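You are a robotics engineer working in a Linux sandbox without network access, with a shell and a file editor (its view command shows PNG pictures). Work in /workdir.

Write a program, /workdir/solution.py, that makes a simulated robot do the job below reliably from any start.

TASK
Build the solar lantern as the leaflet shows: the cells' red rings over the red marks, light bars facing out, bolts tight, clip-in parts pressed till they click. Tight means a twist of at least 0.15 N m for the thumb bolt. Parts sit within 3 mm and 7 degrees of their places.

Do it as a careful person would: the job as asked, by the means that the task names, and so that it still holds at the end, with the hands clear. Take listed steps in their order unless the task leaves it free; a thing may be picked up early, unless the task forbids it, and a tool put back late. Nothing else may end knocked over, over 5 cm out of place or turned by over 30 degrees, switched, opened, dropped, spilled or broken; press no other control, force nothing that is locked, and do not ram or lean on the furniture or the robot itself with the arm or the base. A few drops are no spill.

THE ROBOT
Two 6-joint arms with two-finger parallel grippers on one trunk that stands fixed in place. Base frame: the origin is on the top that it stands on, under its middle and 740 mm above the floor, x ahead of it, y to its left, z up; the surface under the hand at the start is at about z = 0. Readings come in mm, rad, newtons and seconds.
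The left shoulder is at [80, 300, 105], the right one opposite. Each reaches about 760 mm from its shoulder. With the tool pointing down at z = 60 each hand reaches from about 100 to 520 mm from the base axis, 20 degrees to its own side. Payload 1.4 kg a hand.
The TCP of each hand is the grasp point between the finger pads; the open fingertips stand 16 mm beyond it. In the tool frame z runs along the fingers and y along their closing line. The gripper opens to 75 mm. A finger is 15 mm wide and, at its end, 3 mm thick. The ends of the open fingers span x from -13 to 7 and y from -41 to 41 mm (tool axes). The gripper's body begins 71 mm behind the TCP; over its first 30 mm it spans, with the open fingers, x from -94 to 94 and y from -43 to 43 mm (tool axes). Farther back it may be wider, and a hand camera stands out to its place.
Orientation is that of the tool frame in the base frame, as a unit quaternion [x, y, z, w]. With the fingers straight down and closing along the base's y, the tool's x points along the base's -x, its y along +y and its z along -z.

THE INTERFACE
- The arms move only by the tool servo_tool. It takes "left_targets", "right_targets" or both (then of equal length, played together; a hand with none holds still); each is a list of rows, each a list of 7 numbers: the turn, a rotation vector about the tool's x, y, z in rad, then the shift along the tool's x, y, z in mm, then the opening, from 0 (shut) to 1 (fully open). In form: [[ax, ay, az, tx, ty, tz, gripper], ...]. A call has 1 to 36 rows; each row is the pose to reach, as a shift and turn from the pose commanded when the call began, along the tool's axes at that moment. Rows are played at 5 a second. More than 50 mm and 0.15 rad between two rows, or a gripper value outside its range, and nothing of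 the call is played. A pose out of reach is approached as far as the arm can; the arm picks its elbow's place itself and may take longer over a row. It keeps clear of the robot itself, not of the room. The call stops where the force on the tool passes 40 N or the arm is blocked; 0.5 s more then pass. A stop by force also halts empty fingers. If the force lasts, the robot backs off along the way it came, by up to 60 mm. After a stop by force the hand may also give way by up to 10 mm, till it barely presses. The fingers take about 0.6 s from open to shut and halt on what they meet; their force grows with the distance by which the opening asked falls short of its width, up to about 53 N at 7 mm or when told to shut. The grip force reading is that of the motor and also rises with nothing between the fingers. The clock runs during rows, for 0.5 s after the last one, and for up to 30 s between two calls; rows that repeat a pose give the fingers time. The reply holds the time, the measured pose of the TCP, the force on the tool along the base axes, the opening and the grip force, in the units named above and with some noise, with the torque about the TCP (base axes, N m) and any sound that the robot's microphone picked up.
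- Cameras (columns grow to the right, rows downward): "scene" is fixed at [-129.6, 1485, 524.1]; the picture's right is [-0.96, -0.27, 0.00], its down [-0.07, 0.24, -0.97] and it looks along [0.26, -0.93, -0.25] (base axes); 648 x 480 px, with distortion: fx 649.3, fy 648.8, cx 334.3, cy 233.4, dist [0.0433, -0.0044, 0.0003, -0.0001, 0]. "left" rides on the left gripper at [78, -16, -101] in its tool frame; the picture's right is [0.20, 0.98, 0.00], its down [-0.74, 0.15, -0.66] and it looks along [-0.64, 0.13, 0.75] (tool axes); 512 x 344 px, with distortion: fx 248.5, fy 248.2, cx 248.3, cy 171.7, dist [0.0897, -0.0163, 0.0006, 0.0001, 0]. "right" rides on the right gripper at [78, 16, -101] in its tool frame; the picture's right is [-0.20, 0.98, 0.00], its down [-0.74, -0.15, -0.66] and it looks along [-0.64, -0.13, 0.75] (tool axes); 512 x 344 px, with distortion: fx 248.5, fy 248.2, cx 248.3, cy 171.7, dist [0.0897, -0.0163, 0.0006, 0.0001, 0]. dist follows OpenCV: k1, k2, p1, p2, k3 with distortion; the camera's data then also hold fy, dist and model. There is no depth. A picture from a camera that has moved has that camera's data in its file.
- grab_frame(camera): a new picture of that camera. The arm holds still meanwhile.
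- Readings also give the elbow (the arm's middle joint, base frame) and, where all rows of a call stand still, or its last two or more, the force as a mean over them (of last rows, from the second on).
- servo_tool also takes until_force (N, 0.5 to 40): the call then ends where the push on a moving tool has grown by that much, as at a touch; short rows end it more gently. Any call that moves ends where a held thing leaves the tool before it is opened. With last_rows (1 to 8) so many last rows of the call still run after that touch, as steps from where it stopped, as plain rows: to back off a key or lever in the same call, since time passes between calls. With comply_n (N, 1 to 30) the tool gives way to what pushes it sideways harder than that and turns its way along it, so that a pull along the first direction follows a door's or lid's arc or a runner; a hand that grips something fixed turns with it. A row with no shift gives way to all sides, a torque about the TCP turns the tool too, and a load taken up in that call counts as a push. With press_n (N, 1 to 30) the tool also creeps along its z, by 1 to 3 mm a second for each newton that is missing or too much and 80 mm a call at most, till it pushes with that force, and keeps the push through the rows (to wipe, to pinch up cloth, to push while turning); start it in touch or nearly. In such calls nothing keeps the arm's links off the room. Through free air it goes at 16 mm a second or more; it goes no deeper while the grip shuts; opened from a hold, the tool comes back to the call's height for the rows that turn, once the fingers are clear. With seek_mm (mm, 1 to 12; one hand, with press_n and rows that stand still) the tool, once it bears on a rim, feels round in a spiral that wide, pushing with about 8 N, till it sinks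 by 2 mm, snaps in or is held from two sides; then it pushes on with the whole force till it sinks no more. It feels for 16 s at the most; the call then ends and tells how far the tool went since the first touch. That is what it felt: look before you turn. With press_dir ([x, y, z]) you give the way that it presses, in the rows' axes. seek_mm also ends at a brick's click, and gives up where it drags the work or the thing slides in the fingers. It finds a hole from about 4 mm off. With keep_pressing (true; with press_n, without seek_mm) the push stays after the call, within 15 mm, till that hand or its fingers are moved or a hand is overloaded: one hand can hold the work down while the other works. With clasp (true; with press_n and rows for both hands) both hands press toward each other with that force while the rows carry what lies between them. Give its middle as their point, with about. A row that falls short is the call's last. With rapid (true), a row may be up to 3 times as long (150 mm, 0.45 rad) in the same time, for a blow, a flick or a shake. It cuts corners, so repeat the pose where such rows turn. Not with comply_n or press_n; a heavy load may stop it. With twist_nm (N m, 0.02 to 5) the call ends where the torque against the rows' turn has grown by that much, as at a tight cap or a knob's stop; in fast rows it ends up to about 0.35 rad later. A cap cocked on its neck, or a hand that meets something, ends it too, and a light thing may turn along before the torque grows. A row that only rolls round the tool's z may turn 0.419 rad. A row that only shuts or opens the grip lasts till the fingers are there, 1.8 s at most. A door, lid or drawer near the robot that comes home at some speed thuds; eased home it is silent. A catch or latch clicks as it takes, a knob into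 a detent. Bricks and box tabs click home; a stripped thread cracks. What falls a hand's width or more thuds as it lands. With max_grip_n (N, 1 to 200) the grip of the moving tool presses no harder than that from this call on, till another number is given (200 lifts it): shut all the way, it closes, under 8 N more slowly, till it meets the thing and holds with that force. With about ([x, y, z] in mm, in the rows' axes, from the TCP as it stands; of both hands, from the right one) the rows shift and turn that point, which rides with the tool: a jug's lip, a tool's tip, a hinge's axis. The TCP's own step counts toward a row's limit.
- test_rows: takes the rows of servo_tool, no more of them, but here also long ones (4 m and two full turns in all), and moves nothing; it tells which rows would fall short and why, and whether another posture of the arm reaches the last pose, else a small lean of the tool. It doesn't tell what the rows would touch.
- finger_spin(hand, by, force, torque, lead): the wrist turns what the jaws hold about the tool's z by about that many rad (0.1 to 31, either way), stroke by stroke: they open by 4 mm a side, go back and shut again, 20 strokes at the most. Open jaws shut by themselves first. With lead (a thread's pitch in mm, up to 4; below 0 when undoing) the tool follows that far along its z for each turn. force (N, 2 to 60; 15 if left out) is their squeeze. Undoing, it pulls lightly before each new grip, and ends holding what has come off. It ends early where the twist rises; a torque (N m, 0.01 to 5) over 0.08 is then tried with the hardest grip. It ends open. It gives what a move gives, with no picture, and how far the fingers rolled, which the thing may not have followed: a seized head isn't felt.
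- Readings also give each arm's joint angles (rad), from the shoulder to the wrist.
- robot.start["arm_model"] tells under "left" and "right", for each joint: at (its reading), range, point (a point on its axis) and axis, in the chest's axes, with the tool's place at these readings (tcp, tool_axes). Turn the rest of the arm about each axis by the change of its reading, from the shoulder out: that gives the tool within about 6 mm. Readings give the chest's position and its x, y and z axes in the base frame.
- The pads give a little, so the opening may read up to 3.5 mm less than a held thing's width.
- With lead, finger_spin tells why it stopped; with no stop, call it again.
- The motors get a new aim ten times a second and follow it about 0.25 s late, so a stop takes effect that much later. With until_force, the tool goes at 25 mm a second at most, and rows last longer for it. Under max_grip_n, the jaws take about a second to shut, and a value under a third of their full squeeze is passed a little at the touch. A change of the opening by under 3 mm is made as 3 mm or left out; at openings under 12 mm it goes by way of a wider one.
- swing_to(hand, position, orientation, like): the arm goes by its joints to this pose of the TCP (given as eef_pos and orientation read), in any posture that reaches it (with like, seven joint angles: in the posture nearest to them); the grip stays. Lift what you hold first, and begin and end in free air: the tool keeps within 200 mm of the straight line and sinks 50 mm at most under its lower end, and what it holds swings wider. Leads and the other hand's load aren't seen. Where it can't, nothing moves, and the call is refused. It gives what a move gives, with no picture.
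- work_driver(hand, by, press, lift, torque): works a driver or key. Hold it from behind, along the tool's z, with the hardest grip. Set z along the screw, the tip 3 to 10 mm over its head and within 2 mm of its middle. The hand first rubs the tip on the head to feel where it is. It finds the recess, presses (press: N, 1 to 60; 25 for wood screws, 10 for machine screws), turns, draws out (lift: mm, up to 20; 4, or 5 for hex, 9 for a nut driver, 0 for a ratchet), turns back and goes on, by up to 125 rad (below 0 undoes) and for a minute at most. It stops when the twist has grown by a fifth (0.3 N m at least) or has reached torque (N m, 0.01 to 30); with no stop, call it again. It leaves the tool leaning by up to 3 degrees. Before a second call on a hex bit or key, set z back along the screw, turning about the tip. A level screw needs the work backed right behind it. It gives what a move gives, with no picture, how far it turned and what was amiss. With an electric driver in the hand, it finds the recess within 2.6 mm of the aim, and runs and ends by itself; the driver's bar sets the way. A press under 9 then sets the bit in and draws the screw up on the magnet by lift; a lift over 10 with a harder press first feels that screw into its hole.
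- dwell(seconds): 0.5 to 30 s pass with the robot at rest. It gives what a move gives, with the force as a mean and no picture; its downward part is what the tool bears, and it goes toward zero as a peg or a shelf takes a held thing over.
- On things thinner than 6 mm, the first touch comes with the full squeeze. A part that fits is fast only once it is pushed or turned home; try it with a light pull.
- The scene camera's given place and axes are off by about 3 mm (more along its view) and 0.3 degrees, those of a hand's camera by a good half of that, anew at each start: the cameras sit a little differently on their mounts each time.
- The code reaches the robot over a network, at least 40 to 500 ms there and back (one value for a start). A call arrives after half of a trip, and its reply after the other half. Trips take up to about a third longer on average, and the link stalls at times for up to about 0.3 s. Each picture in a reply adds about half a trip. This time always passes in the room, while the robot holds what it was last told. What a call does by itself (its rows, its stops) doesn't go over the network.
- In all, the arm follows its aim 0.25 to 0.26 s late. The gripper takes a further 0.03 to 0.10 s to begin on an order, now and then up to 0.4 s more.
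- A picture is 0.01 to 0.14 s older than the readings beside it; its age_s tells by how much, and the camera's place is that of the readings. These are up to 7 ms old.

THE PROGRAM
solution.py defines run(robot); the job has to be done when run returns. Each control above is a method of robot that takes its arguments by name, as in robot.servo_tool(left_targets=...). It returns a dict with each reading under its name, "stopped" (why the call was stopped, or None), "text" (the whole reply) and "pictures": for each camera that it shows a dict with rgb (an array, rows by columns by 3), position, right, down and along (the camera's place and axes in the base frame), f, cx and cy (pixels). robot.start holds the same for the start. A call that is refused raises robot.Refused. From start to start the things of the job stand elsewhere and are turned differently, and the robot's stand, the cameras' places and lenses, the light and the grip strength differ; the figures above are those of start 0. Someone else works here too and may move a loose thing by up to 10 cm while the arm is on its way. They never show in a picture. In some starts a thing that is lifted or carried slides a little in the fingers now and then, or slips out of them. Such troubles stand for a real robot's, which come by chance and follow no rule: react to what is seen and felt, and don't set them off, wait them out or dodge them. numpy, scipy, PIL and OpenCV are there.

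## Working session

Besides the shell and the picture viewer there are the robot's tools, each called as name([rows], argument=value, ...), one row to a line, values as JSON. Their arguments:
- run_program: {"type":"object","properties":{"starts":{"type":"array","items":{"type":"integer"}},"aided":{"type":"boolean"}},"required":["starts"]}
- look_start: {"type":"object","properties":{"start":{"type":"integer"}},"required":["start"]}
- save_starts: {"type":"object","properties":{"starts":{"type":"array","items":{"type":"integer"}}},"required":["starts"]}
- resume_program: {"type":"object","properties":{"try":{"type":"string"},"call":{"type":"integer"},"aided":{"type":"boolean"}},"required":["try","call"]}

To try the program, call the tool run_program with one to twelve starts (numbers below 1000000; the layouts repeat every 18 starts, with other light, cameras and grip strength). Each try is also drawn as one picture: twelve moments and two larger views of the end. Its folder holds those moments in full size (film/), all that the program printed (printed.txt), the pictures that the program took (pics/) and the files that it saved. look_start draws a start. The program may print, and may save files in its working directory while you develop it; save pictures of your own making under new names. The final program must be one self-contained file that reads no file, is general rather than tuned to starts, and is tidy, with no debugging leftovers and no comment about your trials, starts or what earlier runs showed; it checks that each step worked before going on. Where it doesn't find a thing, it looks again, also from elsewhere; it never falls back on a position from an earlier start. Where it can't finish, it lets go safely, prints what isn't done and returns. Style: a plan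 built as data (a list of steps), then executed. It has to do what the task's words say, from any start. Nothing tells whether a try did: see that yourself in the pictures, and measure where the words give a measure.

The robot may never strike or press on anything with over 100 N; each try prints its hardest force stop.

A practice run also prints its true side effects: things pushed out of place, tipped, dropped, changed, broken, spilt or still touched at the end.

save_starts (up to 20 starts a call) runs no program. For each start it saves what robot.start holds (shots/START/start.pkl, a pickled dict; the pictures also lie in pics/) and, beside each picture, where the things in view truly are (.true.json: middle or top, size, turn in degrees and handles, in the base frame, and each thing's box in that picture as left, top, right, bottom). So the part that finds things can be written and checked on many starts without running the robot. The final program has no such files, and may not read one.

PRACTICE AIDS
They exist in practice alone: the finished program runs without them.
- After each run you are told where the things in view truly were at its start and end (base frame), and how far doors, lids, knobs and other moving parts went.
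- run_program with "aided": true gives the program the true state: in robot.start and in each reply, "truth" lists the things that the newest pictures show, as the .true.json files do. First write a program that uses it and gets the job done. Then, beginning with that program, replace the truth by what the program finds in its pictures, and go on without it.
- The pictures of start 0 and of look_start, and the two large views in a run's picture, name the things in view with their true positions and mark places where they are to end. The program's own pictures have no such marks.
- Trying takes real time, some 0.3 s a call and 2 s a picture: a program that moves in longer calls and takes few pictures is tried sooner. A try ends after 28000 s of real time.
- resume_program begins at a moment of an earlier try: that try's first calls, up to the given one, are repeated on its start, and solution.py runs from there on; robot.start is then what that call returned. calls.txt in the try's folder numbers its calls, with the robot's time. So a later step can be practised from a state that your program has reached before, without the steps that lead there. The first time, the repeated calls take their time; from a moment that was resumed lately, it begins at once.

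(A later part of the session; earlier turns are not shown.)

```bash
cd /workdir && cat src/65_grasps.py src/67_meetings.py; cat /tmp/m6.py
```

```text
# ---------------------------------------------------------------- where and how a part is gripped

Pinch = namedtuple('Pinch', 'at axis width cost pitch', defaults=(0.0, 6))
PINCHES = {
    'foot': [Pinch((x, 0, 7), EY, 56, abs(x) / 20) for x in (-30, 0, 30)],
    'cell': [Pinch((0, 0, 3.5), EX, 65), Pinch((0, 0, 0), EY, 18.4, 2)],
    'board': [Pinch((0, 0, 7.5), EX, 13), Pinch((0, 0, 7.5), EY, 13, 0.5)],
    'deck': [Pinch((x, 0, 11), EY, 56, abs(x) / 12) for x in (-25, 0, 25)],
    'stopper': [Pinch((0, 0, 10), EY, 20, pitch=3), Pinch((0, 0, 10), EX, 12, pitch=12)],
    'knob': [Pinch((0, 0, 9), EY, 15.4)],
    'core': [Pinch((0, 0, z), EY, 29.4) for z in (20, 29)],
    'bar': [Pinch((0, 0, z), axis, width, cost + (47 - z) / 25) for z in (30, 39, 47)
            for axis, width, cost in ((EX, 12, 0), (EY, 3, 1))] + [Pinch((0, 0, 14), EX, 12, 1.5)],
    'globe': [Pinch((0, 0, z), EY, 49.2) for z in (42, 60)],
    'disc': [Pinch((0, 0, 13), EY, 49)],
    'pillar': [Pinch((0, 0, z), EY, 14) for z in (45, 60, 75)],
    'roof': [Pinch((x, 0, 8), EY, 56, abs(x) / 12) for x in (-25, 0, 25)],
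    'bolt': [Pinch((0, 0, 134), EY, 22)] + [Pinch((0, 0, z), EY, 5, 1.5) for z in (60, 85, 110)],
    'panel': [Pinch((0, 0, 2), EY, 44), Pinch((0, 0, 2), EX, 66, 1)],
    'handle': [Pinch((0, 0, 35), EZ, 9.5), Pinch((0, 0, 35), EY, 12.2)]
              + [Pinch((x, 0, 18), EX, 11.4, 2) for x in (-41.5, 41.5)],
}
PAD = np.array([(x, 0, z) for z in np.arange(-12.5, TIP, 1.5) for x in np.arange(-19, 7, 1.5)
                if x > np.interp(-z, -FINGER[:, 0], FINGER[:, 1])])
HAND_EYE = np.array([78.0, 0.0, -101.0])  # about where a hand has its camera, which cannot follow a flat part edge-on
Grasps = namedtuple('Grasps', 'tool at width back cost')
Option = namedtuple('Option', 'cost tool opening extra')
Move = namedtuple('Move', 'cost arm hold width back pick place')


def twins_of(kind):
    """The turns that leave a part as it is."""
    return spin(2, np.arange(0, 360, 360 / (LOOKS[kind].turns or 24)) * DEG)


def some_twins(kind):
    return twins_of(kind)[::1 if LOOKS[kind].turns else 3]


def nearest_twin(kind, place, like):
    """Of those turns, the one that makes a part's pose most like another."""
    wanted = place[:3, :3].T @ like[:3, :3]
    return max(twins_of(kind), key=lambda twin: np.trace(twin[:3, :3].T @ wanted))


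@functools.cache
def grasps_of(kind):
    """Tool poses in a part's frame. Each has the place and width of its grip, and how far to back off to be clear."""
    shape, found = SHAPES[kind], []
    hands = {pinch.width: hand_balls(1, pinch.width + 4) for pinch in PINCHES[kind]}
    leans = [(pinch, angle) for pinch in PINCHES[kind] for angle in range(0, 360, pinch.pitch)]
    reaches = (1.5, 3, 5, 9, 15) + (0.4,) * (kind in FACES)
    for (pinch, angle), reach in itertools.product(leans, reaches):
        across = EZ if pinch.axis[2] == 0 else EY
        along = -turn(pinch.axis * angle * DEG) @ across
        for way in (1, -1) if LOOKS[kind].turns % 2 else (1,):
            tool = pose(np.c_[np.cross(way * pinch.axis, along), way * pinch.axis, along], pinch.at - along * (TIP - reach))
            balls = carried(tool, hands[pinch.width])
            gaps = shape.distance(balls[:, :3]) - balls[:, 3]
            if (gaps < np.where(balls[:, 3] > 15, 2, 0.5)).any():
                continue
            sides = [shape.distance(apply(tool, PAD + side * EY * (pinch.width / 2 - 0.7))) < 0 for side in (-1, 1)]
            touched = PAD[sides[0] & sides[1]]
            if len(touched) < 6:
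                continue
            local = apply(inv(tool), shape.skin)
            between = local[(np.abs(local[:, 1]) < pinch.width / 2 + 8) & (np.abs(local[:, 0] + 5) < 22), 2]
            back = TIP + 14 - max(np.r_[between, TIP - reach].min(), -35)
            cost = pinch.cost + 9 / np.sqrt(touched.var(0).sum()) + 1.5 / np.clip(reach, 0.7, 7) + 0.5 * (1 + along[2])
            if kind in FACES and abs(unit(apply(tool, HAND_EYE) - shape.middle) @ FACES[kind]) < 0.36:
                cost += 2.5
            found.append((tool, pinch.at, pinch.width, back, cost + 1.5 * max(1.9 - gaps.min(), 0)))
    return Grasps(*map(np.array, zip(*found)))


def reach_costs(arm, *stages):
    """The cost of an arm's passing through tool poses; infinite where it cannot."""
    room = np.min([joint_room(arm.joints_for(tools)) for tools in np.broadcast_arrays(*stages)], 0)
    return np.where(room > 0.005, 0.03 / (np.abs(room) + 0.012), np.inf)


def gap_costs(gaps, least):
    return np.where(gaps > least, 2.5 / (np.maximum(gaps - least, 0) + 1), np.inf)


def raised(tools, heights):
    out = tools + np.zeros(np.shape(heights) + (1, 1))
    out[..., 2, 3] += heights
    return out


def backed(tools, lengths):
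    out = tools.copy()
    out[..., :3, 3] -= tools[..., :3, 2] * np.asarray(lengths)[..., None]
    return out


class Pick:
    """The ways of taking a part from where it lies. Extra is the skew of the fingers against its faces.

    Ways that are like those of the moves already tried cost more."""

    def __init__(self, room, kind, place, lift, tried=()):
        self.room, self.lift = Room(room.clutter, room.scene + [(SHAPES[kind], place)]), lift
        self.without, self.tried = room, tried
        self.sunk = 2.2 * (kind in FACES)  # the fingers' ends may bear on what a flat part lies on
        self.twins = place @ twins_of(kind)
        pliant = LOOKS[kind].turns and lift < 33  # a part that stands deep in a holder would jam in it if it were turned
        self.extras = np.array([0, 8, -8, 16, -16] if pliant else [0])

    def survey(self, arm, grasps):
        """Tool poses and their costs without regard to collisions, by grasp, twin and extra."""
        pivots = np.array([shift(*apply(inv(tool), at)) for tool, at in zip(grasps.tool, grasps.at)])[:, None]
        skewed = grasps.tool[:, None] @ pivots @ spin(0, self.extras * DEG) @ np.linalg.inv(pivots)
        tools = self.twins[:, None] @ skewed[:, None]
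        costs = np.full(tools.shape[:3], np.inf)
        rows = (tools[..., 2, 2] < 0.2) & (tools[..., 2, 3] > 3)
        backs = np.broadcast_to(grasps.back[:, None, None], rows.shape)[rows]
        costs[rows] = reach_costs(arm, tools[rows], backed(tools[rows], backs), raised(tools[rows], self.lift))
        repeats = sum(np.exp(8 * ((tools * move.pick.tool)[..., :3, :3].sum((-1, -2)) - 3)) for move in self.tried if move.arm is arm)
        return tools, costs + np.where(repeats < 2.2, 3 * repeats, np.inf) + np.abs(self.extras) / 3 + (1 + tools[..., 2, 2])

    def check(self, arm, tools, widths, backs, _):
        """The costs of collisions and the openings to use."""
        costs, openings = np.full(len(tools), np.inf), widths.copy()
        joints = arm.joints_for(raised(tools, self.sunk))
        shut = self.without.arm_gaps(arm, joints, widths + 2)
        for slack, price in ((18, 0), (11, 0.5), (6, 2)):
            rows = np.flatnonzero((costs > price + 0.8) & (shut >= 0))
            if not len(rows):
                break
            wide = np.minimum(widths[rows] + slack, FULL_OPENING)
            trial = price + gap_costs(self.room.arm_gaps(arm, joints[rows], wide), 0.8)
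            if self.sunk:  # they must not come down beside a ledge and close on that
                trial[(shut[rows] < 3) & (self.without.arm_gaps(arm, joints[rows], wide + 6) > shut[rows] + 0.5)] = np.inf
            better = trial < costs[rows]
            costs[rows], openings[rows] = np.minimum(trial, costs[rows]), np.where(better, wide, openings[rows])
        for share in (0.5, 1):
            for room, stage, wide in ((self.room, backed(tools, share * backs), openings),
                                      (self.without, raised(tools, share * self.lift), widths)):
                rows = np.flatnonzero(np.isfinite(costs))
                if len(rows):
                    costs[rows] += 0.4 * gap_costs(room.arm_gaps(arm, arm.joints_for(stage[rows]), wide[rows]), 0.8)
        return costs, openings


class Place:
    """The ways of lowering a part to one of some goals. Extra is the height over the goal at which it is let go."""

    def __init__(self, room, kind, goals, hover, drop):
        self.room, self.hover, self.kind = room, hover, kind
        self.twins = (np.array(goals)[:, None] @ twins_of(kind)).reshape(-1, 4, 4)
        self.extras = np.unique(np.linspace(0, drop, 4))

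    def survey(self, arm, grasps):
        seated = self.twins @ grasps.tool[:, None]
        tools = raised(seated[:, :, None], self.extras)
        costs = np.full(tools.shape[:3], np.inf)
        rows = (seated[..., 2, 2] < 0.2) & (seated[..., 2, 3] > -self.extras[-1])
        backs = np.broadcast_to(grasps.back[:, None], rows.shape)[rows]
        lowest = tools[rows][:, len(self.extras) // 2]
        costs[rows] = reach_costs(arm, raised(seated[rows], self.hover), lowest, backed(lowest, backs))[:, None]
        return tools, costs + 2 * self.extras / max(self.extras[-1], 1) + 2 * (1 + tools[..., 2, 2])

    def check(self, arm, tools, widths, backs, extras):
        costs, openings = np.full(len(tools), np.inf), widths.copy()
        widest = np.maximum(widths, 22 * (self.kind == 'bolt'))
        for slack, price in ((12, 0), (6, 0.5), (3.5, 1.5)):
            rows = np.flatnonzero(costs > price + 0.8)
            wide = np.minimum(widest[rows] + slack, FULL_OPENING)
            trial = price + gap_costs(self.room.arm_gaps(arm, arm.joints_for(tools[rows]), wide), 0.5) if len(rows) else 0
            better = trial < costs[rows]
            costs[rows], openings[rows] = np.minimum(trial, costs[rows]), np.where(better, wide, openings[rows])
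        rows = np.flatnonzero(np.isfinite(costs))
        if len(rows):
            gaps = self.room.arm_gaps(arm, arm.joints_for(tools[rows]), np.maximum(widths[rows] - 2, 0))
            costs[rows] += 1.2 * np.maximum(2.5 - gaps, 0)
        for share in (0.5, 1):
            for stage, wide in ((backed(tools, share * backs), openings), (raised(tools, share * (self.hover - extras)), widths)):
                rows = np.flatnonzero(np.isfinite(costs))
                if len(rows):
                    joints = np.nan_to_num(arm.joints_for(stage[rows]))
                    costs[rows] += 0.4 * gap_costs(self.room.arm_gaps(arm, joints, wide[rows]), 0.5)
        return costs, openings


def best_options(end, arm, grasps, rows, tools, costs, most=12):
    """For each of some grasps, its best way at one end of a move."""
    flat = costs[rows].reshape(len(rows), -1)
    chosen = [(k, column) for k, line in enumerate(flat)
              for column in spread_over(np.argsort(line)[:np.isfinite(line).sum()], most)]
    which, columns = np.array(chosen).T
    tools = tools[rows].reshape(len(rows), -1, 4, 4)[which, columns]
    extras = end.extras[columns % len(end.extras)]
    more, openings = end.check(arm, tools, grasps.width[rows][which], grasps.back[rows][which], extras)
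    options = [Option(*values) for values in zip(flat[which, columns] + more, tools, openings, extras)]
    return [min((option for option, owner in zip(options, which) if owner == k), key=lambda option: option.cost)
            for k in range(len(rows))]


def spread_over(values, most):
    return values[np.unique(np.linspace(0, len(values) - 1, most).astype(int))]


def cheap_rows(costs, most):
    """The rows of the least costs, and a spread of the other finite ones."""
    rows = np.argsort(costs)[:np.isfinite(costs).sum()]
    return np.r_[rows[:most // 4], spread_over(rows[most // 4:], most - most // 4)] if len(rows) > most else rows


def some_grasps(kind, most=800):
    grasps = grasps_of(kind)
    rows = np.random.default_rng(0).permutation(len(grasps.cost))[:most]
    return Grasps(*[column[rows] for column in grasps])


def end_costs(end, arm, grasps):
    """The cost of each grasp at one end of a move."""
    tools, costs = end.survey(arm, grasps)
    totals = costs.min((1, 2))
    rows = np.flatnonzero(np.isfinite(totals))
    if len(rows):
        totals[rows] = [option.cost for option in best_options(end, arm, grasps, rows, tools, costs, 4)]
    return totals


def spot_costs(arm, kind, grasps, costs, spots, seat, scene, hover, drop=0):
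    """For each spot, the least cost of a grasp on a part that sits in a scene there. The grasps have their own costs."""
    local = raised(seat @ some_twins(kind) @ grasps.tool[:, None], drop)
    which, twin = np.nonzero(np.isfinite(costs)[:, None] & (local[..., 2, 2] < 0.2))
    if not len(which):
        return np.full(len(spots), np.inf)
    local = local[which, twin]
    gaps = Room(None, scene).gaps(carried(local, hand_balls(arm.sign, grasps.width[which] + 6)))
    costs = costs[which] + gap_costs(gaps, 0.9) + 2 * (1 + local[:, 2, 2])
    rows = cheap_rows(costs, 100)
    tools = spots[:, None] @ local[rows]
    backs = backed(tools, grasps.back[which[rows]])
    reach = reach_costs(arm, tools, raised(tools, hover - drop), backs) + 4 * gap_costs(trunk_gaps(arm, backs), 10)
    return (costs[rows] + reach).min(1, initial=np.inf)


def plan_move(arms, grasps, pick, place, limit=np.inf):
    """The cheapest way for an arm to take a part and to put it down; either end may be None."""
    best = None
    for arm in arms:
        surveys = [end and end.survey(arm, grasps) for end in (pick, place)]
        bounds = grasps.cost + sum(survey[1].min((1, 2)) + 0.5 for survey in surveys if survey)
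        order = np.argsort(bounds)
        for first in range(0, len(order), 16):
            rows = order[first:first + 16]
            rows = rows[bounds[rows] < limit - 0.3]
            if not len(rows):
                break
            totals, ends = grasps.cost[rows], []
            for end, survey in zip((pick, place), surveys):
                options = np.full(len(rows), None)
                open_rows = np.flatnonzero(totals < limit)
                if end and len(open_rows):
                    for k, option in zip(open_rows, best_options(end, arm, grasps, rows[open_rows], *survey)):
                        options[k] = option
                        totals[k] += option.cost
                ends.append(options)
            k = np.argmin(totals)
            if totals[k] < limit:
                limit, row = totals[k], rows[k]
                best = Move(limit, arm, grasps.tool[row], grasps.width[row], grasps.back[row], ends[0][k], ends[1][k])
    return best


def plan_poke(room, arm, point):
    """The best tool pose for pressing down on a point with the shut fingers: cost, arm, pose and the touching spot."""
    heading, lean, side = np.meshgrid(np.arange(0, 360, 15), np.arange(-60, 61, 10), (0, 12, -12, 24, -24))
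    tools = (spin(2, heading * DEG) @ spin(1, lean * DEG) @ spin(0, side * DEG) @ DOWN).reshape(-1, 4, 4)
    tips = np.c_[0.5 - 5.5 * np.tanh(12 * tools[:, 2, 0]), -2.6 * np.tanh(12 * tools[:, 2, 1]), np.full(len(tools), TIP)]
    tools[:, :3, 3] = point - np.einsum('nij,nj->ni', tools[:, :3, :3], tips)
    costs = reach_costs(arm, tools, raised(tools, 14)) + 8 * (1 + tools[:, 2, 2]) + np.abs(side.ravel()) / 12
    rows = np.argsort(costs)[:min(150, np.isfinite(costs).sum())]
    if not len(rows):
        return np.inf, arm, DOWN, None
    costs = costs[rows] + gap_costs(room.arm_gaps(arm, arm.joints_for(raised(tools[rows], 6)), 0.0), 3)
    best = rows[np.argmin(costs)]
    return costs.min(), arm, tools[best], tips[best]
# ---------------------------------------------------------------- two hands on one part

def best_of(grasps, costs, most=36):
    """The cheapest of some grasps and a spread of the other possible ones, with these costs."""
    return Grasps(*[column[cheap_rows(costs, most)] for column in grasps._replace(cost=costs)])


def grasps_for(end, arm, kind):
    """Grasps that suit one end of a move."""
    grasps = some_grasps(kind, 5000 if isinstance(end, Pick) else 800)
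    return best_of(grasps, grasps.cost + end_costs(end, arm, grasps))


def pair_costs(giver, kind, gives, takes):
    """The taker's tool poses by grasp and twin, and their costs beside each of the giver's grasps."""
    tools = some_twins(kind) @ takes.tool[:, None]
    hands = hand_balls(giver.other.sign, takes.width[:, None] + 11)
    stages = np.array([carried(backed(tools, share * takes.back[:, None]), hands) for share in (0, 0.5)])
    costs = np.zeros((len(gives.cost),) + tools.shape[:2])
    for row, (tool, width) in enumerate(zip(gives.tool, gives.width)):
        balls = np.vstack([carried(backed(tool, back), hand_balls(giver.sign, width + 8)) for back in (0, 15)])
        costs[row] = 4 * gap_costs(Room(None, [(Balls(balls), UPRIGHT)]).gaps(stages, floor=False).min(0), 3)
    return tools, costs + gives.cost[:, None, None] + takes.cost[:, None]


def giving_grasps(giver, kind, takes):
    """Grasps from which the other hand can take a part by one of the given ones."""
    grasps = some_grasps(kind)
    gives = best_of(grasps, grasps.cost, 72)
    return best_of(gives, pair_costs(giver, kind, gives, takes)[1].min((1, 2), initial=np.inf))


def meetings(room, giver, kind, gives, takes):
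    """Where a hand can hold a part out to the other, the best first: the number of its grasp and its joint readings."""
    taker, joints = giver.other, some_postures(giver.sign)
    tools = giver.pose_at(joints)
    rows = (np.abs(tools[:, 2, 3] - 180) < 85) & (norm(tools[:, :2, 3] - (280, 0)) < 190)
    joints, tools = joints[rows], tools[rows]
    below = np.c_[tools[:, :2, 3], np.tile((50, 45), (len(tools), 1))]
    own = tools[:, 2, 3] / 150 + (FAR - room.gaps(below[:, None], floor=False)) / 25
    seen, pairs = pair_costs(giver, kind, gives, takes)
    found = []
    for give, take, twin in zip(*np.unravel_index(cheap_rows(pairs.ravel(), 45), pairs.shape)):
        others = tools @ inv(gives.tool[give]) @ seen[take, twin]
        rows = np.flatnonzero(others[:, 2, 2] < 0.1)
        costs = own[rows] + 4 * (reach_costs(giver, tools[rows], backed(tools[rows], gives.back[give]))
                                 + reach_costs(taker, others[rows], backed(others[rows], takes.back[take] + 15)))
        best = cheap_rows(costs, 24)
        if len(best):
            giving, taking = joints[rows[best]], taker.joints_for(others[rows[best]])
            load = skin_balls(SHAPES[kind], inv(gives.tool[give]))
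            gaps = np.min([room.arm_gaps(giver, giving, gives.width[give], load), room.arm_gaps(taker, taking, takes.width[take]),
                           ball_gaps(giver.link_balls(giving), taker.link_balls(taking)) - LINKS_APART - 30], 0)
            costs = costs[best] + pairs[give, take, twin] + 2 * gap_costs(gaps, 10)
            found.append((costs.min(), give, giving[np.argmin(costs)]))
    return [(give, joints) for cost, give, joints in sorted(found, key=lambda meeting: meeting[0]) if cost < np.inf]
exec(open('/workdir/dev/ds.py').read())
import re
for run in sys.argv[1:]:
    d=rundir(run); lines=open(d+'/dbg.txt').read().split('\n')
    if not os.path.exists(d+'/log.pkl'): continue
    L={c[0]:c for c in calls(run,0,9999)}
    for i,l in enumerate(lines):
        if ' take ' in l and any('hand over' in x for x in lines[i-4:i]) and 'NO HAND' not in lines[i-1]:
            n=int(l.split()[0]); taker=l.split()[3]; giver='left' if taker=='right' else 'right'
            end=next(x for x in lines[i:] if ' held ' in x or 'SETBACK' in x)
            k=next(k for k in range(n+1,n+20) if L[k][1]=='grab_frame'); P=lambda c,s:pose(Rotation.from_quat(L[c][3][s+'_orientation']).as_matrix(),L[c][3][s+'_eef_pos'])
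            z=next((c for c in range(k+1,k+16) if L[c][2].get('max_grip_n')),k+1)
            print(run,' '.join(l.split()[:11]),'OK' if 'held' in end else 'FAIL','giver moved',(inv(P(k-1,giver))@P(z-1,giver))[:3,3],'calls',z-k,'rel z',(inv(P(z-1,giver))@P(z-1,taker))[:3,2],'y',(inv(P(z-1,giver))@P(z-1,taker))[:3,1])
```

```bash
cd /workdir && cat src/40_kinematics.py src/50_arm.py
```

```text
# ---------------------------------------------------------------- the arms' build

JOINT_LOW = np.array([-2.583, -1.536, 0.035, -1.536, 0.035, -2.059])
JOINT_HIGH = np.array([3.019, 2.059, 3.054, 1.536, 3.107, 2.059])
JOINT_KEEP = np.array([0.1, 0.1, 0.42, 0.03, 0.25, 0.04])
UPPER_ARM, FOREARM, WRIST = 264.0, np.array([245.0, 0.0, 60.0]), 74.0
STRAIGHT_ELBOW = np.arctan2(FOREARM[2], FOREARM[0])
TIP = 16.5
FINGER = np.array([  # z, far x, near x, inner y, outer y
    (TIP, -5, 6, 0, 2.6), (0, -19, 7, 0, 6.5), (-35, -52, 9.5, 0.4, 15.5), (-55, -92, 11, 0.9, 23), (-71, -92, 12, 1, 23)])
FINGER_EDGE = np.array([(7.95, 0, 12.66), (7.95, 1.64, 12.66), (8.16, 6.28, -14), (8.14, 20.9, -49.1)])  # the camera's side


def spin(axis, angles):
    """Turns about the axis 0, 1 or 2, as an array of poses."""
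    out = np.zeros(np.shape(angles) + (4, 4))
    a, b = (axis + 1) % 3, (axis + 2) % 3
    out[..., axis, axis] = out[..., 3, 3] = 1
    out[..., a, a] = out[..., b, b] = np.cos(angles)
    out[..., b, a] = np.sin(angles)
    out[..., a, b] = -out[..., b, a]
    return out


def link_poses(sign, joints):
    """The six links and the tool in the frame of the arm's stand. The sign is -1 for the left arm."""
    q = np.moveaxis(joints, -1, 0)
    steps = (shift(0, 0, 105) @ spin(2, sign * q[0]), shift(20) @ spin(1, q[1]),
             shift(0, 0, UPPER_ARM) @ spin(1, q[2] - np.pi / 2), shift(*FOREARM) @ spin(1, q[3]),
             shift(WRIST) @ spin(2, sign * (np.pi / 2 - q[4])), spin(0, sign * q[5]), shift(166.3, 0, -44) @ rot_y(90))
    return list(itertools.accumulate(steps, np.matmul))


def joint_screws(sign, joints):
    """The twist of the tool, in its own axes, for a turn of each joint."""
    *links, tool = link_poses(sign, joints)
    axes = (sign * EZ, EY, EY, EY, -sign * EZ, sign * EX)
    return np.array([adjoint(inv(tool) @ link)[:, 3:] @ axis for link, axis in zip(links, axes)]).T


def solve_joints(sign, tools):
    """The joints for tool poses in the frame of the arm's stand; NaN where there are none."""
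    wrist = tools[..., :3, :] @ (-44, 0, -166.3, 1) - (0, 0, 105)
    swivel = np.arctan2(wrist[..., 1], wrist[..., 0])
    rest = spin(2, -swivel) @ tools
    side = np.arcsin(np.clip(rest[..., 1, 2], -1, 1))
    pitch = (np.arctan2(-rest[..., 2, 2], rest[..., 0, 2]) + 2) % (2 * np.pi) - 2
    rest = spin(2, -side) @ spin(1, -pitch) @ rest
    out = norm(wrist[..., :2]) - 20 - WRIST * np.cos(pitch)
    up = wrist[..., 2] + WRIST * np.sin(pitch)
    fore = norm(FOREARM)
    cosine = (out ** 2 + up ** 2 - UPPER_ARM ** 2 - fore ** 2) / (2 * UPPER_ARM * fore)
    bend = np.arccos(np.where(np.abs(cosine) < 0.995, cosine, np.nan))
    shoulder = np.arctan2(out, up) - np.arctan2(fore * np.sin(bend), UPPER_ARM + fore * cosine)
    elbow = bend + STRAIGHT_ELBOW
    return np.stack([sign * swivel, shoulder, elbow, pitch - shoulder - elbow + np.pi / 2, np.pi / 2 - sign * side,
                     sign * np.arctan2(rest[..., 2, 1], rest[..., 1, 1])], -1)


def joint_room(joints):
    """How far the joints are from the ends of their useful range, in rad."""
    room = (np.minimum(joints - JOINT_LOW, JOINT_HIGH - joints) - JOINT_KEEP).min(-1)
    stretch = 0.22 * (joints[..., 2] - STRAIGHT_ELBOW) ** 2 - 0.01
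    return np.nan_to_num(np.minimum(room, stretch), nan=-9.0)


def finger_shape():
    """The finger on the tool's +y side when shut, a little larger than it is, and the rail it runs on."""
    grown = FINGER + (0, -0.7, 0.7, -0.4, 0.7)
    grown[0, 0] += 0.7
    return [[(x, y, cut[0]) for cut in pair for x in cut[1:3] for y in cut[3:]] for pair in zip(grown, grown[1:])]


def finger_balls():
    """Balls (x, y, z, radius) that fill the finger on the tool's +y side when shut."""
    balls, z = [], TIP - 1.3
    while z > -71:
        far, near, inner, outer = (np.interp(-z, -FINGER[:, 0], FINGER[:, k]) for k in range(1, 5))
        radius = (outer - inner) / 2
        pitch = max(3.0, 1.2 * radius)
        xs = np.linspace(far + radius, near - 0.8 * radius, int((near - far) / pitch) + 1)
        balls += [(x, inner + radius, z, radius) for x in xs]
        z -= pitch
    for z in (-12, -24, -35, -45, -55, -66):
        far, near, inner, outer = (np.interp(-z, -FINGER[:, 0], FINGER[:, k]) for k in range(1, 5))
        balls += [(far, inner + 1, z, 1), (far, outer, z, 1), (near, outer, z, 1)]
    return np.array(balls)


def hand_balls(sign, opening):
    """Balls that fill the fingers, the gripper's body and the camera, in the tool's frame; for one opening or many."""
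    body = [(x, y, -86, 20) for x in (-74, -53, -31, -10) for y in (-28, 0, 28)]
    body += [(x, y, z, 1) for x in (-94, 10) for y in (-43, 0, 43) for z in (-71, -101)]
    body += [(-44, 0, z, 38) for z in (-115, -140, -165)]
    body += [(x, sign * (x + 44) / 8, -116, 12) for x in (0, 18, 36, 54)] + [(84, 16 * sign, -108, 21)]
    finger = padded(FINGER_BALLS) + np.asarray(opening)[..., None, None] * (0, 0.5, 0, 0)
    body = np.broadcast_to(padded(np.array(body, float)), finger.shape[:-2] + (len(body), 4))
    return np.concatenate([finger, finger * (1, -1, 1, 1), body], -2)


def padded(balls):
    """The farther from the fingers' ends, the less surely the hand's place is known."""
    return balls + np.clip(0.035 * (norm(balls[:, :3] - TIP * EZ) - 35), 0, 4)[:, None] * (0, 0, 0, 1)


FINGER_BALLS = finger_balls()
FINGERS = [Shape(*[Hull('finger', np.array(points) * (1, side, 1)) for points in finger_shape()]) for side in (-1, 1)]
RAIL = Shape(Prism('finger', 106, 130, -101, -66, x=-39))
LINK_BALLS = [  # link, then x, y, z and radius in its frame
    *[(0, 0, 0, z, 52) for z in (-70, -35, 0)], *[(1, 0, 0, z, 45) for z in range(45, 280, 44)],
    *[(2, x, 0, 60, 40) for x in range(40, 250, 41)], (3, 40, 0, 0, 40), (3, 74, 0, 0, 40), (3, 74, 0, 40, 36)]
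# ---------------------------------------------------------------- driving an arm

FULL_OPENING = 75.0
DOWN = rot_y(180)
REAL_JOINTS = [0, 1, 3, 4, 5, 6]
STIFFNESS = np.array([80, 80, 80, 10, 10, 10]) * 1000.0  # N mm per rad
FRICTION_LAG = np.array([0.25, 0.55, 0.42, 0.35, 0.4, 0.3]) * DEG
WANDER = spread_of(0.7, 0.7, 0.7, 0.17, 0.17, 0.17)


class Setback(Exception):
    """Something went wrong that another try may put right."""


def camera_pose(data):
    left, _, right = np.linalg.svd(np.column_stack([data['right'], data['down'], data['along']]))
    return pose(left @ right, data['position'])


class Arm:
    """One arm. Its joints are springs with friction, so the aim is led past the place that is wanted."""

    def __init__(self, robot, belief, side):
        self.robot, self.side, self.sign = robot, side, -1 if side == 'left' else 1
        model = robot.start['arm_model'][side]
        self.base = shift(*model['point'][0][:2])
        self.joints = self.aim = np.array(model['at'])[REAL_JOINTS]
        self.lens = Lens(robot.start['pictures'][side])
        self.stand = Frame(belief, None, self.base, spread_of(10, 10, 4, 0.4, 0.4, 0.01))
        self.linkage = Linkage(belief, self.stand, self.sign)
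        self.hand = Frame(belief, self.linkage, np.eye(4), WANDER)
        mount = inv(self.read_pose(self.joints)) @ camera_pose(robot.start['pictures'][side])
        self.camera = Frame(belief, self.hand, mount, spread_of(1.5, 1.5, 2.6, 0.15, 0.15, 0.15))
        self.linkage.set(self.joints)
        self.lag = np.array([FRICTION_LAG, -FRICTION_LAG])
        self.opening = self.width = self.held_width = FULL_OPENING
        self.adrift = True
        self.held = self.other = self.move = self.hold = None
        self.force = np.zeros(3)
        self.clicks = self.chances = 0

    def read_pose(self, joints):
        """The tool's pose as the robot itself reckons it."""
        return self.base @ link_poses(self.sign, joints)[-1]

    def links_at(self, joints):
        return [self.stand.local @ link for link in link_poses(self.sign, joints + self.linkage.bend(joints))]

    def pose_at(self, joints):
        return self.links_at(joints)[-1] @ self.hand.local

    def link_balls(self, joints):
        links = self.links_at(joints)
        return np.concatenate([carried(links[link], [ball]) for link, *ball in LINK_BALLS], -2)

    def balls(self, joints, opening):
        return np.concatenate([self.link_balls(joints), carried(self.pose_at(joints), hand_balls(self.sign, opening))], -2)

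    def joints_for(self, tools):
        true = solve_joints(self.sign, inv(self.stand.local) @ tools @ inv(self.hand.local))
        return true - self.linkage.bend(true - self.linkage.errors[:6])

    def settle(self, joints=None):
        """Tells the belief where the arm is; the farther it went, the less is known of its local error."""
        joints = self.joints if joints is None else joints
        if joints is self.linkage.settled is self.linkage.joints:
            return
        share = np.exp(-0.5 * (norm(joints - self.linkage.settled) / 0.5) ** 2)
        self.hand.local = step_of(share * twist_of(self.hand.local))
        self.hand.fade(share)
        self.hand.loosen((1 - share ** 2) * WANDER)
        self.linkage.settled = joints
        self.linkage.set(joints)

    def take_reading(self, reply):
        joints = np.array(reply[self.side + '_joint angles'])[REAL_JOINTS]
        told = pose(Rotation.from_quat(reply[self.side + '_orientation']).as_matrix(), reply[self.side + '_eef_pos'])
        weight = 1 / np.array([0.06, 0.06, 0.06, 0.0006, 0.0006, 0.0006])
        screws = joint_screws(self.sign, joints) * weight[:, None]
        miss = twist_of(inv(self.read_pose(joints)) @ told) * weight
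        self.joints = joints + np.linalg.solve(screws.T @ screws + np.eye(6) / 0.0003 ** 2, screws.T @ miss)
        self.linkage.set(self.joints)
        self.width = reply[self.side + '_gripper_width']
        self.force = np.array(reply.get(self.side + '_mean force') or reply[self.side + '_contact_force'])

    def order(self, control, **arguments):
        """Makes a call that moves this arm."""
        reply = getattr(self.robot, control)(**arguments)
        for arm in (self, self.other):
            if arm.side + '_joint angles' in reply:
                arm.take_reading(reply)
        self.clicks += bool(re.search('heard.*(snap|click)', reply['text']))
        if reply['stopped']:
            for arm in (self, self.other):
                arm.aim, arm.adrift = arm.joints, True
        elif 'out of reach' in reply['text'] and control == 'servo_tool':
            self.aim, self.adrift = self.joints, True
            self.anchor()
        if self.held and (self.width < max(self.held_width - 4, 0.4 * self.held_width) or 'left the tool' in reply['text']):
            self.give_up()
        return reply

    def give_up(self):
        """What has slipped out and come to rest may still stand between the fingers."""
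        part, self.held = self.held, None
        part.lose()
        self.grip(0)
        if self.width > 0.8:
            self.grip(self.width + 16)
            self.slide_to(self.hand.pose() @ shift(z=-self.move.back), 10)
        raise Setback(f'the {part.kind} slipped out of the fingers')

    def play(self, aims, opening=None, **options):
        """Commands the joints through these aims, five a second. Tells whether all were played."""
        self.opening = self.opening if opening is None else float(np.clip(opening, 0, FULL_OPENING))
        rows, last = [], self.aim
        for aim in aims:
            step = twist_of(inv(self.read_pose(last)) @ self.read_pose(aim))
            count = 1 + int(max(norm(step[:3]) / 46, norm(step[3:]) / 0.14))
            rows += list(np.linspace(last, aim, count + 1)[1:])
            last = aim
        for first in range(0, len(rows), 36):
            part = np.array(rows[first:first + 36])
            steps = [twist_of(step) for step in inv(self.read_pose(self.aim)) @ self.read_pose(part)]
            targets = [[*step[3:].tolist(), *step[:3].tolist(), self.opening / FULL_OPENING] for step in steps]
            self.aim = aim = part[-1]
            self.order('servo_tool', **{self.side + '_targets': targets}, **options)
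            if self.aim is not aim:
                return False
        return True

    def anchor(self):
        """Makes the commanded pose known again."""
        tool = self.read_pose(self.joints)
        joints = self.joints
        try:
            self.order('swing_to', hand=self.side, position=tool[:3, 3].tolist(), like=np.insert(joints, 2, 0).tolist(),
                       orientation=Rotation.from_matrix(tool[:3, :3]).as_quat().tolist())
        except self.robot.Refused:
            return
        self.aim, self.adrift = joints, False

    def led(self, path):
        """The aims that make the joints follow a path in spite of their friction."""
        aims, place, aim = [], self.joints, self.aim
        for joints in path:
            moving = np.abs(joints - place) > 0.02 * DEG
            aim = np.where(moving, joints + np.where(joints > place, *self.lag), aim)
            place = np.where(moving, joints, place)
            aims.append(aim)
        return aims

    def follow(self, path, opening=None, free=True, **options):
        """Goes through these joint readings. In free air it learns how far the joints lag."""
        travel = path[-1] - ([self.joints] + list(path))[max(0, len(path) - 4)]
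        aims = self.led(path)
        done = self.play(aims + aims[-1:], opening, **options)
        if done and free and np.abs(self.aim - self.joints).max() > 1.6 * DEG:
            self.adrift = True
        elif done and free:
            rows = np.array([travel > 0.5 * DEG, travel < -0.5 * DEG])
            self.lag = self.lag + 0.5 * rows * np.clip(self.aim - self.joints - self.lag, -0.5 * DEG, 0.5 * DEG)
        return done

    def joint_line(self, corners, pace=34.0):
        """Rows along straight lines in joint space, about pace mm apart and shorter at the end."""
        path = []
        for start, end in zip(corners, corners[1:]):
            tools = self.read_pose(np.linspace(start, end, 9))
            steps = np.array([twist_of(inv(a) @ b) for a, b in zip(tools, tools[1:])])
            length = 8 * max(norm(steps[:, :3]).max(), 300 * norm(steps[:, 3:]).max())
            path += list(np.linspace(start, end, 2 + int(length / pace))[1:])
        return eased(corners[0], path)

    def straight_line(self, start, end, pace):
        """Rows along a straight line between two tool poses."""
        step = twist_of(inv(start) @ end)
        count = 1 + int(max(norm(step[:3]), 300 * norm(step[3:])) / pace)
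        return list(self.joints_for(np.array([blend(start, end, (k + 1) / count) for k in range(count)])))

    def slide_to(self, tool, pace=15.0, **more):
        path = [joints for joints in self.straight_line(self.hand.pose(), tool, pace) if joint_room(joints) > -0.025]
        return bool(path) and self.follow(eased(self.joints, path), **more)

    def home_on(self, tool, within=0.7, tries=3):
        """Creeps up to a pose in free air."""
        for _ in range(tries):
            miss = self.joints_for(tool) - self.joints
            if not norm(self.hand.pose()[:3, 3] - tool[:3, 3]) > within or not np.isfinite(miss).all():
                break
            against = miss * (self.aim - self.joints) < 0
            across = np.where(miss > 0, *self.lag) * 0.8 - (self.aim - self.joints)
            step = miss + across * against * (np.abs(miss) > 0.06 * DEG)
            self.play([self.aim + 0.6 * step, self.aim + step])

    def give(self, joints, force, point):
        """How far the joints' springs must be wound up to push with a force at a point in the tool's frame."""
        push = force @ self.pose_at(joints)[:3, :3]
        return joint_screws(self.sign, joints).T @ np.r_[push, np.cross(point, push)] / STIFFNESS

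    def grip(self, opening, force=200):
        self.play([self.aim] * 4, opening, max_grip_n=force)


def eased(start, path):
    before = ([start] + path)[-2]
    return path[:-1] + [before + share * (path[-1] - before) for share in (0.7, 1.0)]
```

```bash
cd /workdir && cat src/85_build.py src/80_plan.py src/90_run.py
```

```text
# ---------------------------------------------------------------- the build

CORE_PLAY = spread_of(0.08, 0.08, 0, 0.15, 0.15, 0.8)
TALL_KINDS = ('bar', 'pillar', 'bolt', 'handle')  # they cannot be left standing on the bench


class Builder(Hands):
    def __init__(self, robot):
        super().__init__(robot)
        self.foot = self.one('foot')
        self.placed = {'foot': (self.foot, UPRIGHT)}
        self.setbacks, self.begun = Counter(), {}

    def lose(self, thing):
        super().lose(thing)
        self.placed = {name: entry for name, entry in self.placed.items() if entry[0] is not thing or thing is self.foot}

    def seat_of(self, step):
        """A cell is turned so that its ring comes over the mark in its pocket."""
        turned = step.kind == 'cell' and any(x < CELL_X and y == step.seat[1, 3] for x, y in self.marks)
        return step.seat @ HALF_TURN if turned else step.seat

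    def goal(self, step):
        host, seat = self.placed[step.host]
        return host.pose() @ inv(seat) @ self.seat_of(step)

    def anchors(self, step):
        names = dict.fromkeys(['foot', 'deck', 'roof', step.host])
        return [self.placed[name][0] for name in names if name in self.placed and self.placed[name][0].kind != 'bolt']

    def see_lantern(self, view, step):
        """Follows the lantern by the parts of it that matter for a step."""
        self.foot.loosen(level_doubt(self.foot.pose(), 0.6, 0.02, 0.02, 0.5))
        anchors = self.anchors(step)
        if anchors[-1].kind == 'core':
            anchors[-1].loosen(CORE_PLAY)
        before = view.scene(self.foot, [thing for thing in self.things if self.root_of(thing) is not self.foot])[1:]
        plain = any(view.shows(apply(thing.pose(), thing.shape.skin), before).mean() > 0.6 for thing in anchors)
        for shaken in (0, 1):
            self.foot.loosen(shaken * level_doubt(self.foot.pose(), 6, 0.02, 0.02, 5))
            scores = [score for thing in anchors for score in [self.eyes.observe(view, thing, 0.42)] if score is not None]
            if not plain or max(scores, default=1) > 0.42:
                return
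        self.lose(self.foot)
        raise Setback('the lantern is not where it was')

    def rate_sites(self, steps):
        """Poses for the foot, with the costs of doing the steps there."""
        lantern = self.family(self.foot)
        places = [(x, y) for x in range(150, 431, 28) for y in range(-180, 331, 34)]
        sites, costs = free_spots(self.room(*lantern), self.foot.shape, UPRIGHT, places, range(0, 360, 20))
        keep = np.argsort(costs + norm(sites[:, :2, 3] - (230, 0)) / 40)[:360]
        sites, costs = np.r_[[self.foot.pose()], sites[keep]], np.r_[0, costs[keep]]
        spans = cdist(sites[:, :2, 3], [arm.base[:2, 3] for arm in self.arms])
        costs += (np.maximum(200 - spans, 0) / 4 + np.maximum(spans - 520, 0) / 12).sum(1)
        scene = [(thing.shape, inv(self.foot.pose()) @ thing.pose()) for thing in lantern]
        gone = list(lantern)
        for step in (step for step in steps if isinstance(step, Step)):
            part = next((thing for thing in self.things if thing.kind == step.kind and thing not in gone), None)
            gone.append(part)
            if part.known and step.kind not in ('knob', 'core', 'globe', 'disc', 'pillar'):
                grasps, least = some_grasps(step.kind), np.inf
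                pick = Pick(self.room(*gone), step.kind, part.pose(), self.lift_of(part))
                for arm in self.arms:
                    picks = end_costs(pick, arm, grasps)
                    if step.kind in ('stopper', 'handle'):
                        rest = lying(part.shape, LAYS.get(step.kind, part.looks.rests)[0])
                        picks = np.minimum(picks, REGRASP + table_grasps(arm, step.kind, grasps, rest))
                    if step.kind != 'stopper':
                        picks = np.minimum(picks, HANDOVER)
                    least = np.minimum(least, spot_costs(arm, step.kind, grasps, grasps.cost + picks, sites, self.seat_of(step),
                                                         scene, step.entry + 12, min(step.drop, 16)))
                costs = costs + np.minimum(least, 40)
            scene = scene + [(part.shape, step.seat)]
        return sites, costs

    def set_down(self, part, goal):
        """Moves a part to another place on the bench."""
        place = Place(self.room(*self.family(part)), part.kind, [goal], 22, 0)
        move = plan_move(self.arms, grasps_of(part.kind), self.pick_of(part), place)
        if not move:
            return False
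        self.take(part, move)
        self.lay_down(move)
        return True

    def lay_down(self, move):
        arm, part = move.arm, move.arm.held
        goal = move.place.tool @ inv(move.hold)
        goal = goal @ nearest_twin(part.kind, goal, move.place.tool @ part.local)
        if not self.travel(arm, arm.joints_for(raised(goal @ inv(part.local), 22))):
            raise Setback(f'no way to lay the {part.kind} down')
        self.see_held(self.snap(arm), part)
        arm.slide_to(raised(goal @ inv(part.local), 4), 6)
        arm.slide_to(raised(goal @ inv(part.local), -1.5), 2, free=False)
        part.lay(settled(part.shape, part.pose()), 2, 3)
        part.tried = []
        self.let_go(arm, move.place.opening, move.back)
        self.see_lying(self.snap(arm), part)

    def put_aside(self, arm):
        """Lays what a hand holds on a free spot of the bench, in a way that its grip allows."""
        part, room = arm.held, self.room(*self.family(arm.held))
        ways = [*LAYS.get(part.kind, ()), *part.looks.rests, UPRIGHT]
        for (clear, drop), way in itertools.product(((18, 0), (10, 6), (6, 24)), ways + [way @ HALF_TURN for way in ways]):
            lay = lying(part.shape, way)
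            frames, costs = free_spots(room, part.shape, lay, SPARE_PLACES, range(0, 360, 30), clear)
            rows = np.argsort(costs + norm(frames[:, :2, 3] - arm.base[:2, 3] - (260, 0)) / 150)
            for batch in np.array_split(frames[rows[:240]], 4) if len(rows) > 4 else ():
                move = self.plan_held(arm, Place(room, part.kind, batch @ lay, 22 + drop, drop))
                if move:
                    return self.lay_down(move)
        raise Trouble(f'there is no place to put the {part.kind} down')

    def free_hands(self):
        for arm in self.arms:
            if arm.held:
                self.put_aside(arm)

    def stand_foot(self, steps):
        self.free_hands()
        if self.shove(self.foot):
            raise Setback('the foot had to be pushed')
        sites, costs = self.rate_sites(steps)
        costs[0] -= 4
        for row in np.argsort(costs)[:12]:
            if row == 0 or self.set_down(self.foot, sites[row]):
                return

    def relay(self, part, step, direct):
        """Lays a part down elsewhere or on another face, so that a hand can take it the way that its step needs.

        If that cannot be done directly, the part is first laid where more grasps are possible."""
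        grasps = some_grasps(part.kind)
        pick, place = self.pick_of(part), self.place_of(step, part)
        picks, places = (np.array([grasps.cost + end_costs(end, arm, grasps) for arm in self.arms]) for end in (pick, place))
        lays = [lying(part.shape, way) for way in LAYS.get(part.kind, part.looks.rests[:1])]
        if direct:
            return any(self.set_down(part, goal) for goal in self.waystations(part, grasps, lays, picks, places, place))
        onward = np.full(len(grasps.cost), np.inf)
        for lay in lays:
            last = table_grasps(self.arms[0], part.kind, grasps, settled(part.shape, lay)) + places.min(0)
            onward = np.minimum(onward, table_grasps(self.arms[0], part.kind, grasps, lay) + last.min())
        now = settled(part.shape, pose(part.pose()[:3, :3]))
        onward[np.isfinite(picks).any(0)] = np.inf
        return any(self.set_down(part, goal) for goal in self.waystations(part, grasps, [now], picks, [grasps.cost + onward] * 2))

    def waystations(self, part, grasps, lays, picks, places, place=None):
        """Poses on the bench that suit both the grasps that bring a part and those that take it on, the best first."""
        room, options = self.room(part), []
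        for number, lay in enumerate(lays):
            frames, costs = free_spots(room, part.shape, lay, SPARE_PLACES, range(0, 360, 30), 18)
            rows = np.argsort(costs + norm(frames[:, :2, 3] - part.middle()[:2]) / 300)[:360]
            frames, costs = frames[rows], costs[rows] + number ** 2
            for end, way in ((picks, lay), (places, settled(part.shape, lay))):
                costs += np.min([spot_costs(arm, part.kind, grasps, own, frames, way, [], 22)
                                 for arm, own in zip(self.arms, end)], 0)
            options += [(cost, frame @ lay) for cost, frame in zip(costs, frames) if np.isfinite(cost)]
        for _, goal in sorted(options, key=lambda option: option[0])[:40]:
            pick = Pick(room, part.kind, settled(part.shape, goal), 22)
            onward = grasps._replace(cost=np.min(places, 0))
            if plan_move(self.arms, onward, pick, place):
                yield goal

    def shove(self, part):
        """Pushes or rakes a part that no hand can take to where one can. Tells whether it did."""
        room, grasps = self.room(part), some_grasps(part.kind)
        if part.parent or plan_move(self.arms, grasps, self.pick_of(part), None):
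            return False
        for start, stroke, goal in shoves(part.shape, part.pose()):
            cost, arm, tool, _ = self.plan_touch(start + EZ)
            tools = raised(tool, 6), shift(*stroke) @ raised(tool, 6)
            if (cost + reach_costs(arm, tools[1]) < np.inf and room.gaps(skin_balls(part.shape, raised(goal, 1))[None], floor=False) > 8
                    and room.arm_gaps(arm, arm.joints_for(np.linspace(*tools, 4)), 0.0).min() > 3
                    and plan_move(self.arms, grasps, Pick(room, part.kind, goal, 22), None, 12)
                    and self.travel(arm, arm.joints_for(raised(tool, 14)), 0)):
                arm.slide_to(tools[0], 3)
                arm.slide_to(tools[1], 5, free=False)
                arm.slide_to(raised(shift(*-4 * unit(stroke)) @ arm.hand.pose(), 30), 8)
                part.local = goal
                self.lose(part)
                return True
        return False

    def place_of(self, step, part):
        return Place(self.room(part), step.kind, [self.goal(step)], step.entry + 12, step.drop)

    def plan_step(self, step):
        """The best part for a step and the way to bring it; a part that has left its holder comes first."""
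        parts = [part for part in self.things if part.kind == step.kind and not part.built]
        if not any(part.known for part in parts) and not any(self.locate(self.root_of(part)) for part in parts):
            raise Trouble(f'the {step.kind} is not to be found')
        parts = [part for part in parts if part.known]
        parts = [part for part in parts if self.root_of(part).kind not in SEATS] or parts
        best = parts[0], None
        for part in parts:
            limit = best[1].cost - 0.5 if best[1] else np.inf
            move = plan_move(self.arms, grasps_of(step.kind), self.pick_of(part), self.place_of(step, part), limit)
            best = (part, move) if move else best
        return best

    def plan_giving(self, part, step):
        """A way to take a part so that it comes to its place by being handed over once, or else twice."""
        pick, place = self.pick_of(part), self.place_of(step, part)
        gives, takes = ({arm: grasps_for(end, arm, part.kind) for arm in self.arms} for end in (pick, place))
        for twice, arm in itertools.product((False, True), self.arms):
            onward = giving_grasps(arm.other, part.kind, takes[arm]) if twice else takes[arm.other]
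            for row, _ in meetings(self.room(part), arm, part.kind, gives[arm], onward)[:3]:
                move = plan_move([arm], Grasps(*[column[[row]] for column in gives[arm]]), pick, None)
                if move:
                    return move
        return None

    def pass_on(self, arm, step):
        """Gets a held part into a grip that suits its step, by handing it over once or twice. Gives the move, or None."""
        part, place = arm.held, self.place_of(step, arm.held)
        move = self.hand_over(arm, grasps_for(place, arm.other, part.kind), place)
        if not move:
            takes = grasps_for(place, arm, part.kind)
            move = self.hand_over(arm, giving_grasps(arm.other, part.kind, takes)) and self.hand_over(arm.other, takes, place)
        return move

    def fetch(self, step):
        """Gets a part for a step into a hand, in a grip that suits the step. Gives the move."""
        for arm in self.arms:
            if arm.held and arm.held.kind == step.kind:
                arm.chances -= 1
                move = arm.chances >= 0 and self.plan_held(arm, self.place_of(step, arm.held))
                move = move or (step.kind in TALL_KINDS and self.pass_on(arm, step))
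                if move:
                    return move
                break
        for _ in range(7):
            self.free_hands()
            part, move = self.plan_step(step)
            if move:
                self.take(part, move)
                return move
            if self.relay(part, step, direct=True):
                continue
            move = self.plan_giving(part, step)
            if move:
                self.take(part, move)
                move = self.pass_on(move.arm, step)
                if move:
                    return move
            elif part.tried:
                part.tried = []
            elif not (self.relay(part, step, direct=False) or self.shove(part)):
                break
        raise Trouble(f'no hand can bring the {step.kind} to its place')

    def do(self, step):
        if isinstance(step, Tighten):
            Screwing(self, step).run()
        elif step.name in self.begun and self.begun[step.name].came_home():
            self.begun.pop(step.name).finish()
        else:
            self.begun[step.name] = Fitting(self, step, self.fetch(step))
            self.begun[step.name].run()

    def recover(self):
        """Looks for whatever has been lost."""
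        for thing in self.things:
            if not thing.known and thing.parent is None and not thing.sought:
                self.locate(thing)
                thing.sought = True
        if not self.foot.known and not self.locate(self.foot):
            raise Trouble('the foot is not to be found')

    def attempt(self, name, action, *arguments):
        """Tells whether an action went through without a setback."""
        if self.setbacks[name] > 8:
            raise Trouble(f'{name} failed time after time')
        try:
            self.recover()
            action(*arguments)
        except Setback as setback:
            print(f'{name}: {setback}; trying again', flush=True)
            self.setbacks[name] += 1
            return False
        return True

    def undone(self, plan):
        return [step for step in plan if step.name not in self.placed]

    def build(self, plan):
        self.survey()
        while not self.attempt('standing the foot', self.stand_foot, plan):
            pass
        while steps := self.undone(plan):
            self.attempt(steps[0].name, self.do, steps[0])

    def stand_back(self):
        """Lays down what the hands still hold, and takes them clear."""
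        for arm in self.arms:
            with contextlib.suppress(Setback, Trouble):
                if arm.held:
                    self.put_aside(arm)
        for arm in 2 * self.arms:
            with contextlib.suppress(Setback):
                self.park(arm)
# ---------------------------------------------------------------- the plan

# seat: the part's pose in the foot's frame. entry, clip: the heights over the seat at which it first meets what takes it
# and at which its clip stops it. drop: how far over the seat it may be let go. press: the push that sends it home, in N.
Step = namedtuple('Step', 'name kind host seat entry clip drop press')
# twist: in N m, with room for the joints' friction.
Tighten = namedtuple('Tighten', 'name host twist')
PLAN = [
    Step('first cell', 'cell', 'foot', shift(CELL_X, CELL_YS[0], 14.7), 9, 5, 3, 16),
    Step('second cell', 'cell', 'foot', shift(CELL_X, CELL_YS[1], 14.7), 9, 5, 3, 16),
    Step('dimmer board', 'board', 'foot', shift(38, 0, 12.2), 3, 0, 1, 8),
    Step('deck', 'deck', 'foot', shift(0, 0, 15), 31, 0, 0, 8),
    Step('port stopper', 'stopper', 'deck', shift(-38, 0, 29.6), 5.8, 2.3, 0, 22),
    Step('dimmer knob', 'knob', 'deck', shift(38, 0, 36.5), 9.7, 2, 0, 22),
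    Step('lamp core', 'core', 'deck', shift(0, 0, 39.7), 14.3, 0, 0, 8),
    *[Step(f'light bar {k + 1}', 'bar', 'lamp core', rot_z(90 * k) @ shift(0, -11.05, 44), 33.7, 0, 22, 0) for k in range(4)],
    Step('globe', 'globe', 'deck', shift(0, 0, 35.4), 60.6, 0, 0, 0),
    Step('mirror disc', 'disc', 'globe', shift(0, 0, 100.4), 9, 0, 0, 0),
    *[Step(f'pillar {k + 1}', 'pillar', 'deck', shift(x, 0, 35.4), 7.7, 0, 0, 0) for k, x in enumerate(BOLT_XS)],
    Step('roof', 'roof', 'deck', shift(0, 0, 117.5), 6, 0, 0, 8),
    *[Step(f'thumb bolt {k + 1}', 'bolt', 'roof', shift(x, 0, 12), 121.5, 0, 0, 0) for k, x in enumerate(BOLT_XS)],
    *[Tighten(f'tightening thumb bolt {k}', f'thumb bolt {k}', 0.3) for k in (1, 2)],
    Step('solar panel', 'panel', 'roof', shift(0, 0, 131.9), 1.6, 1, 5, 22),
    Step('handle', 'handle', 'roof', shift(0, 0, 133.5), 7.6, 2, 3, 22),
]
def run(robot):
    builder = Builder(robot)
    try:
        builder.build(PLAN)
    except (Trouble, Setback, robot.Refused) as trouble:
        print(f'Stopped: {trouble}')
    builder.stand_back()
    undone = [step.name for step in builder.undone(PLAN)]
    print('Not done: ' + ', '.join(undone) if undone else 'The lantern is built.')
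```

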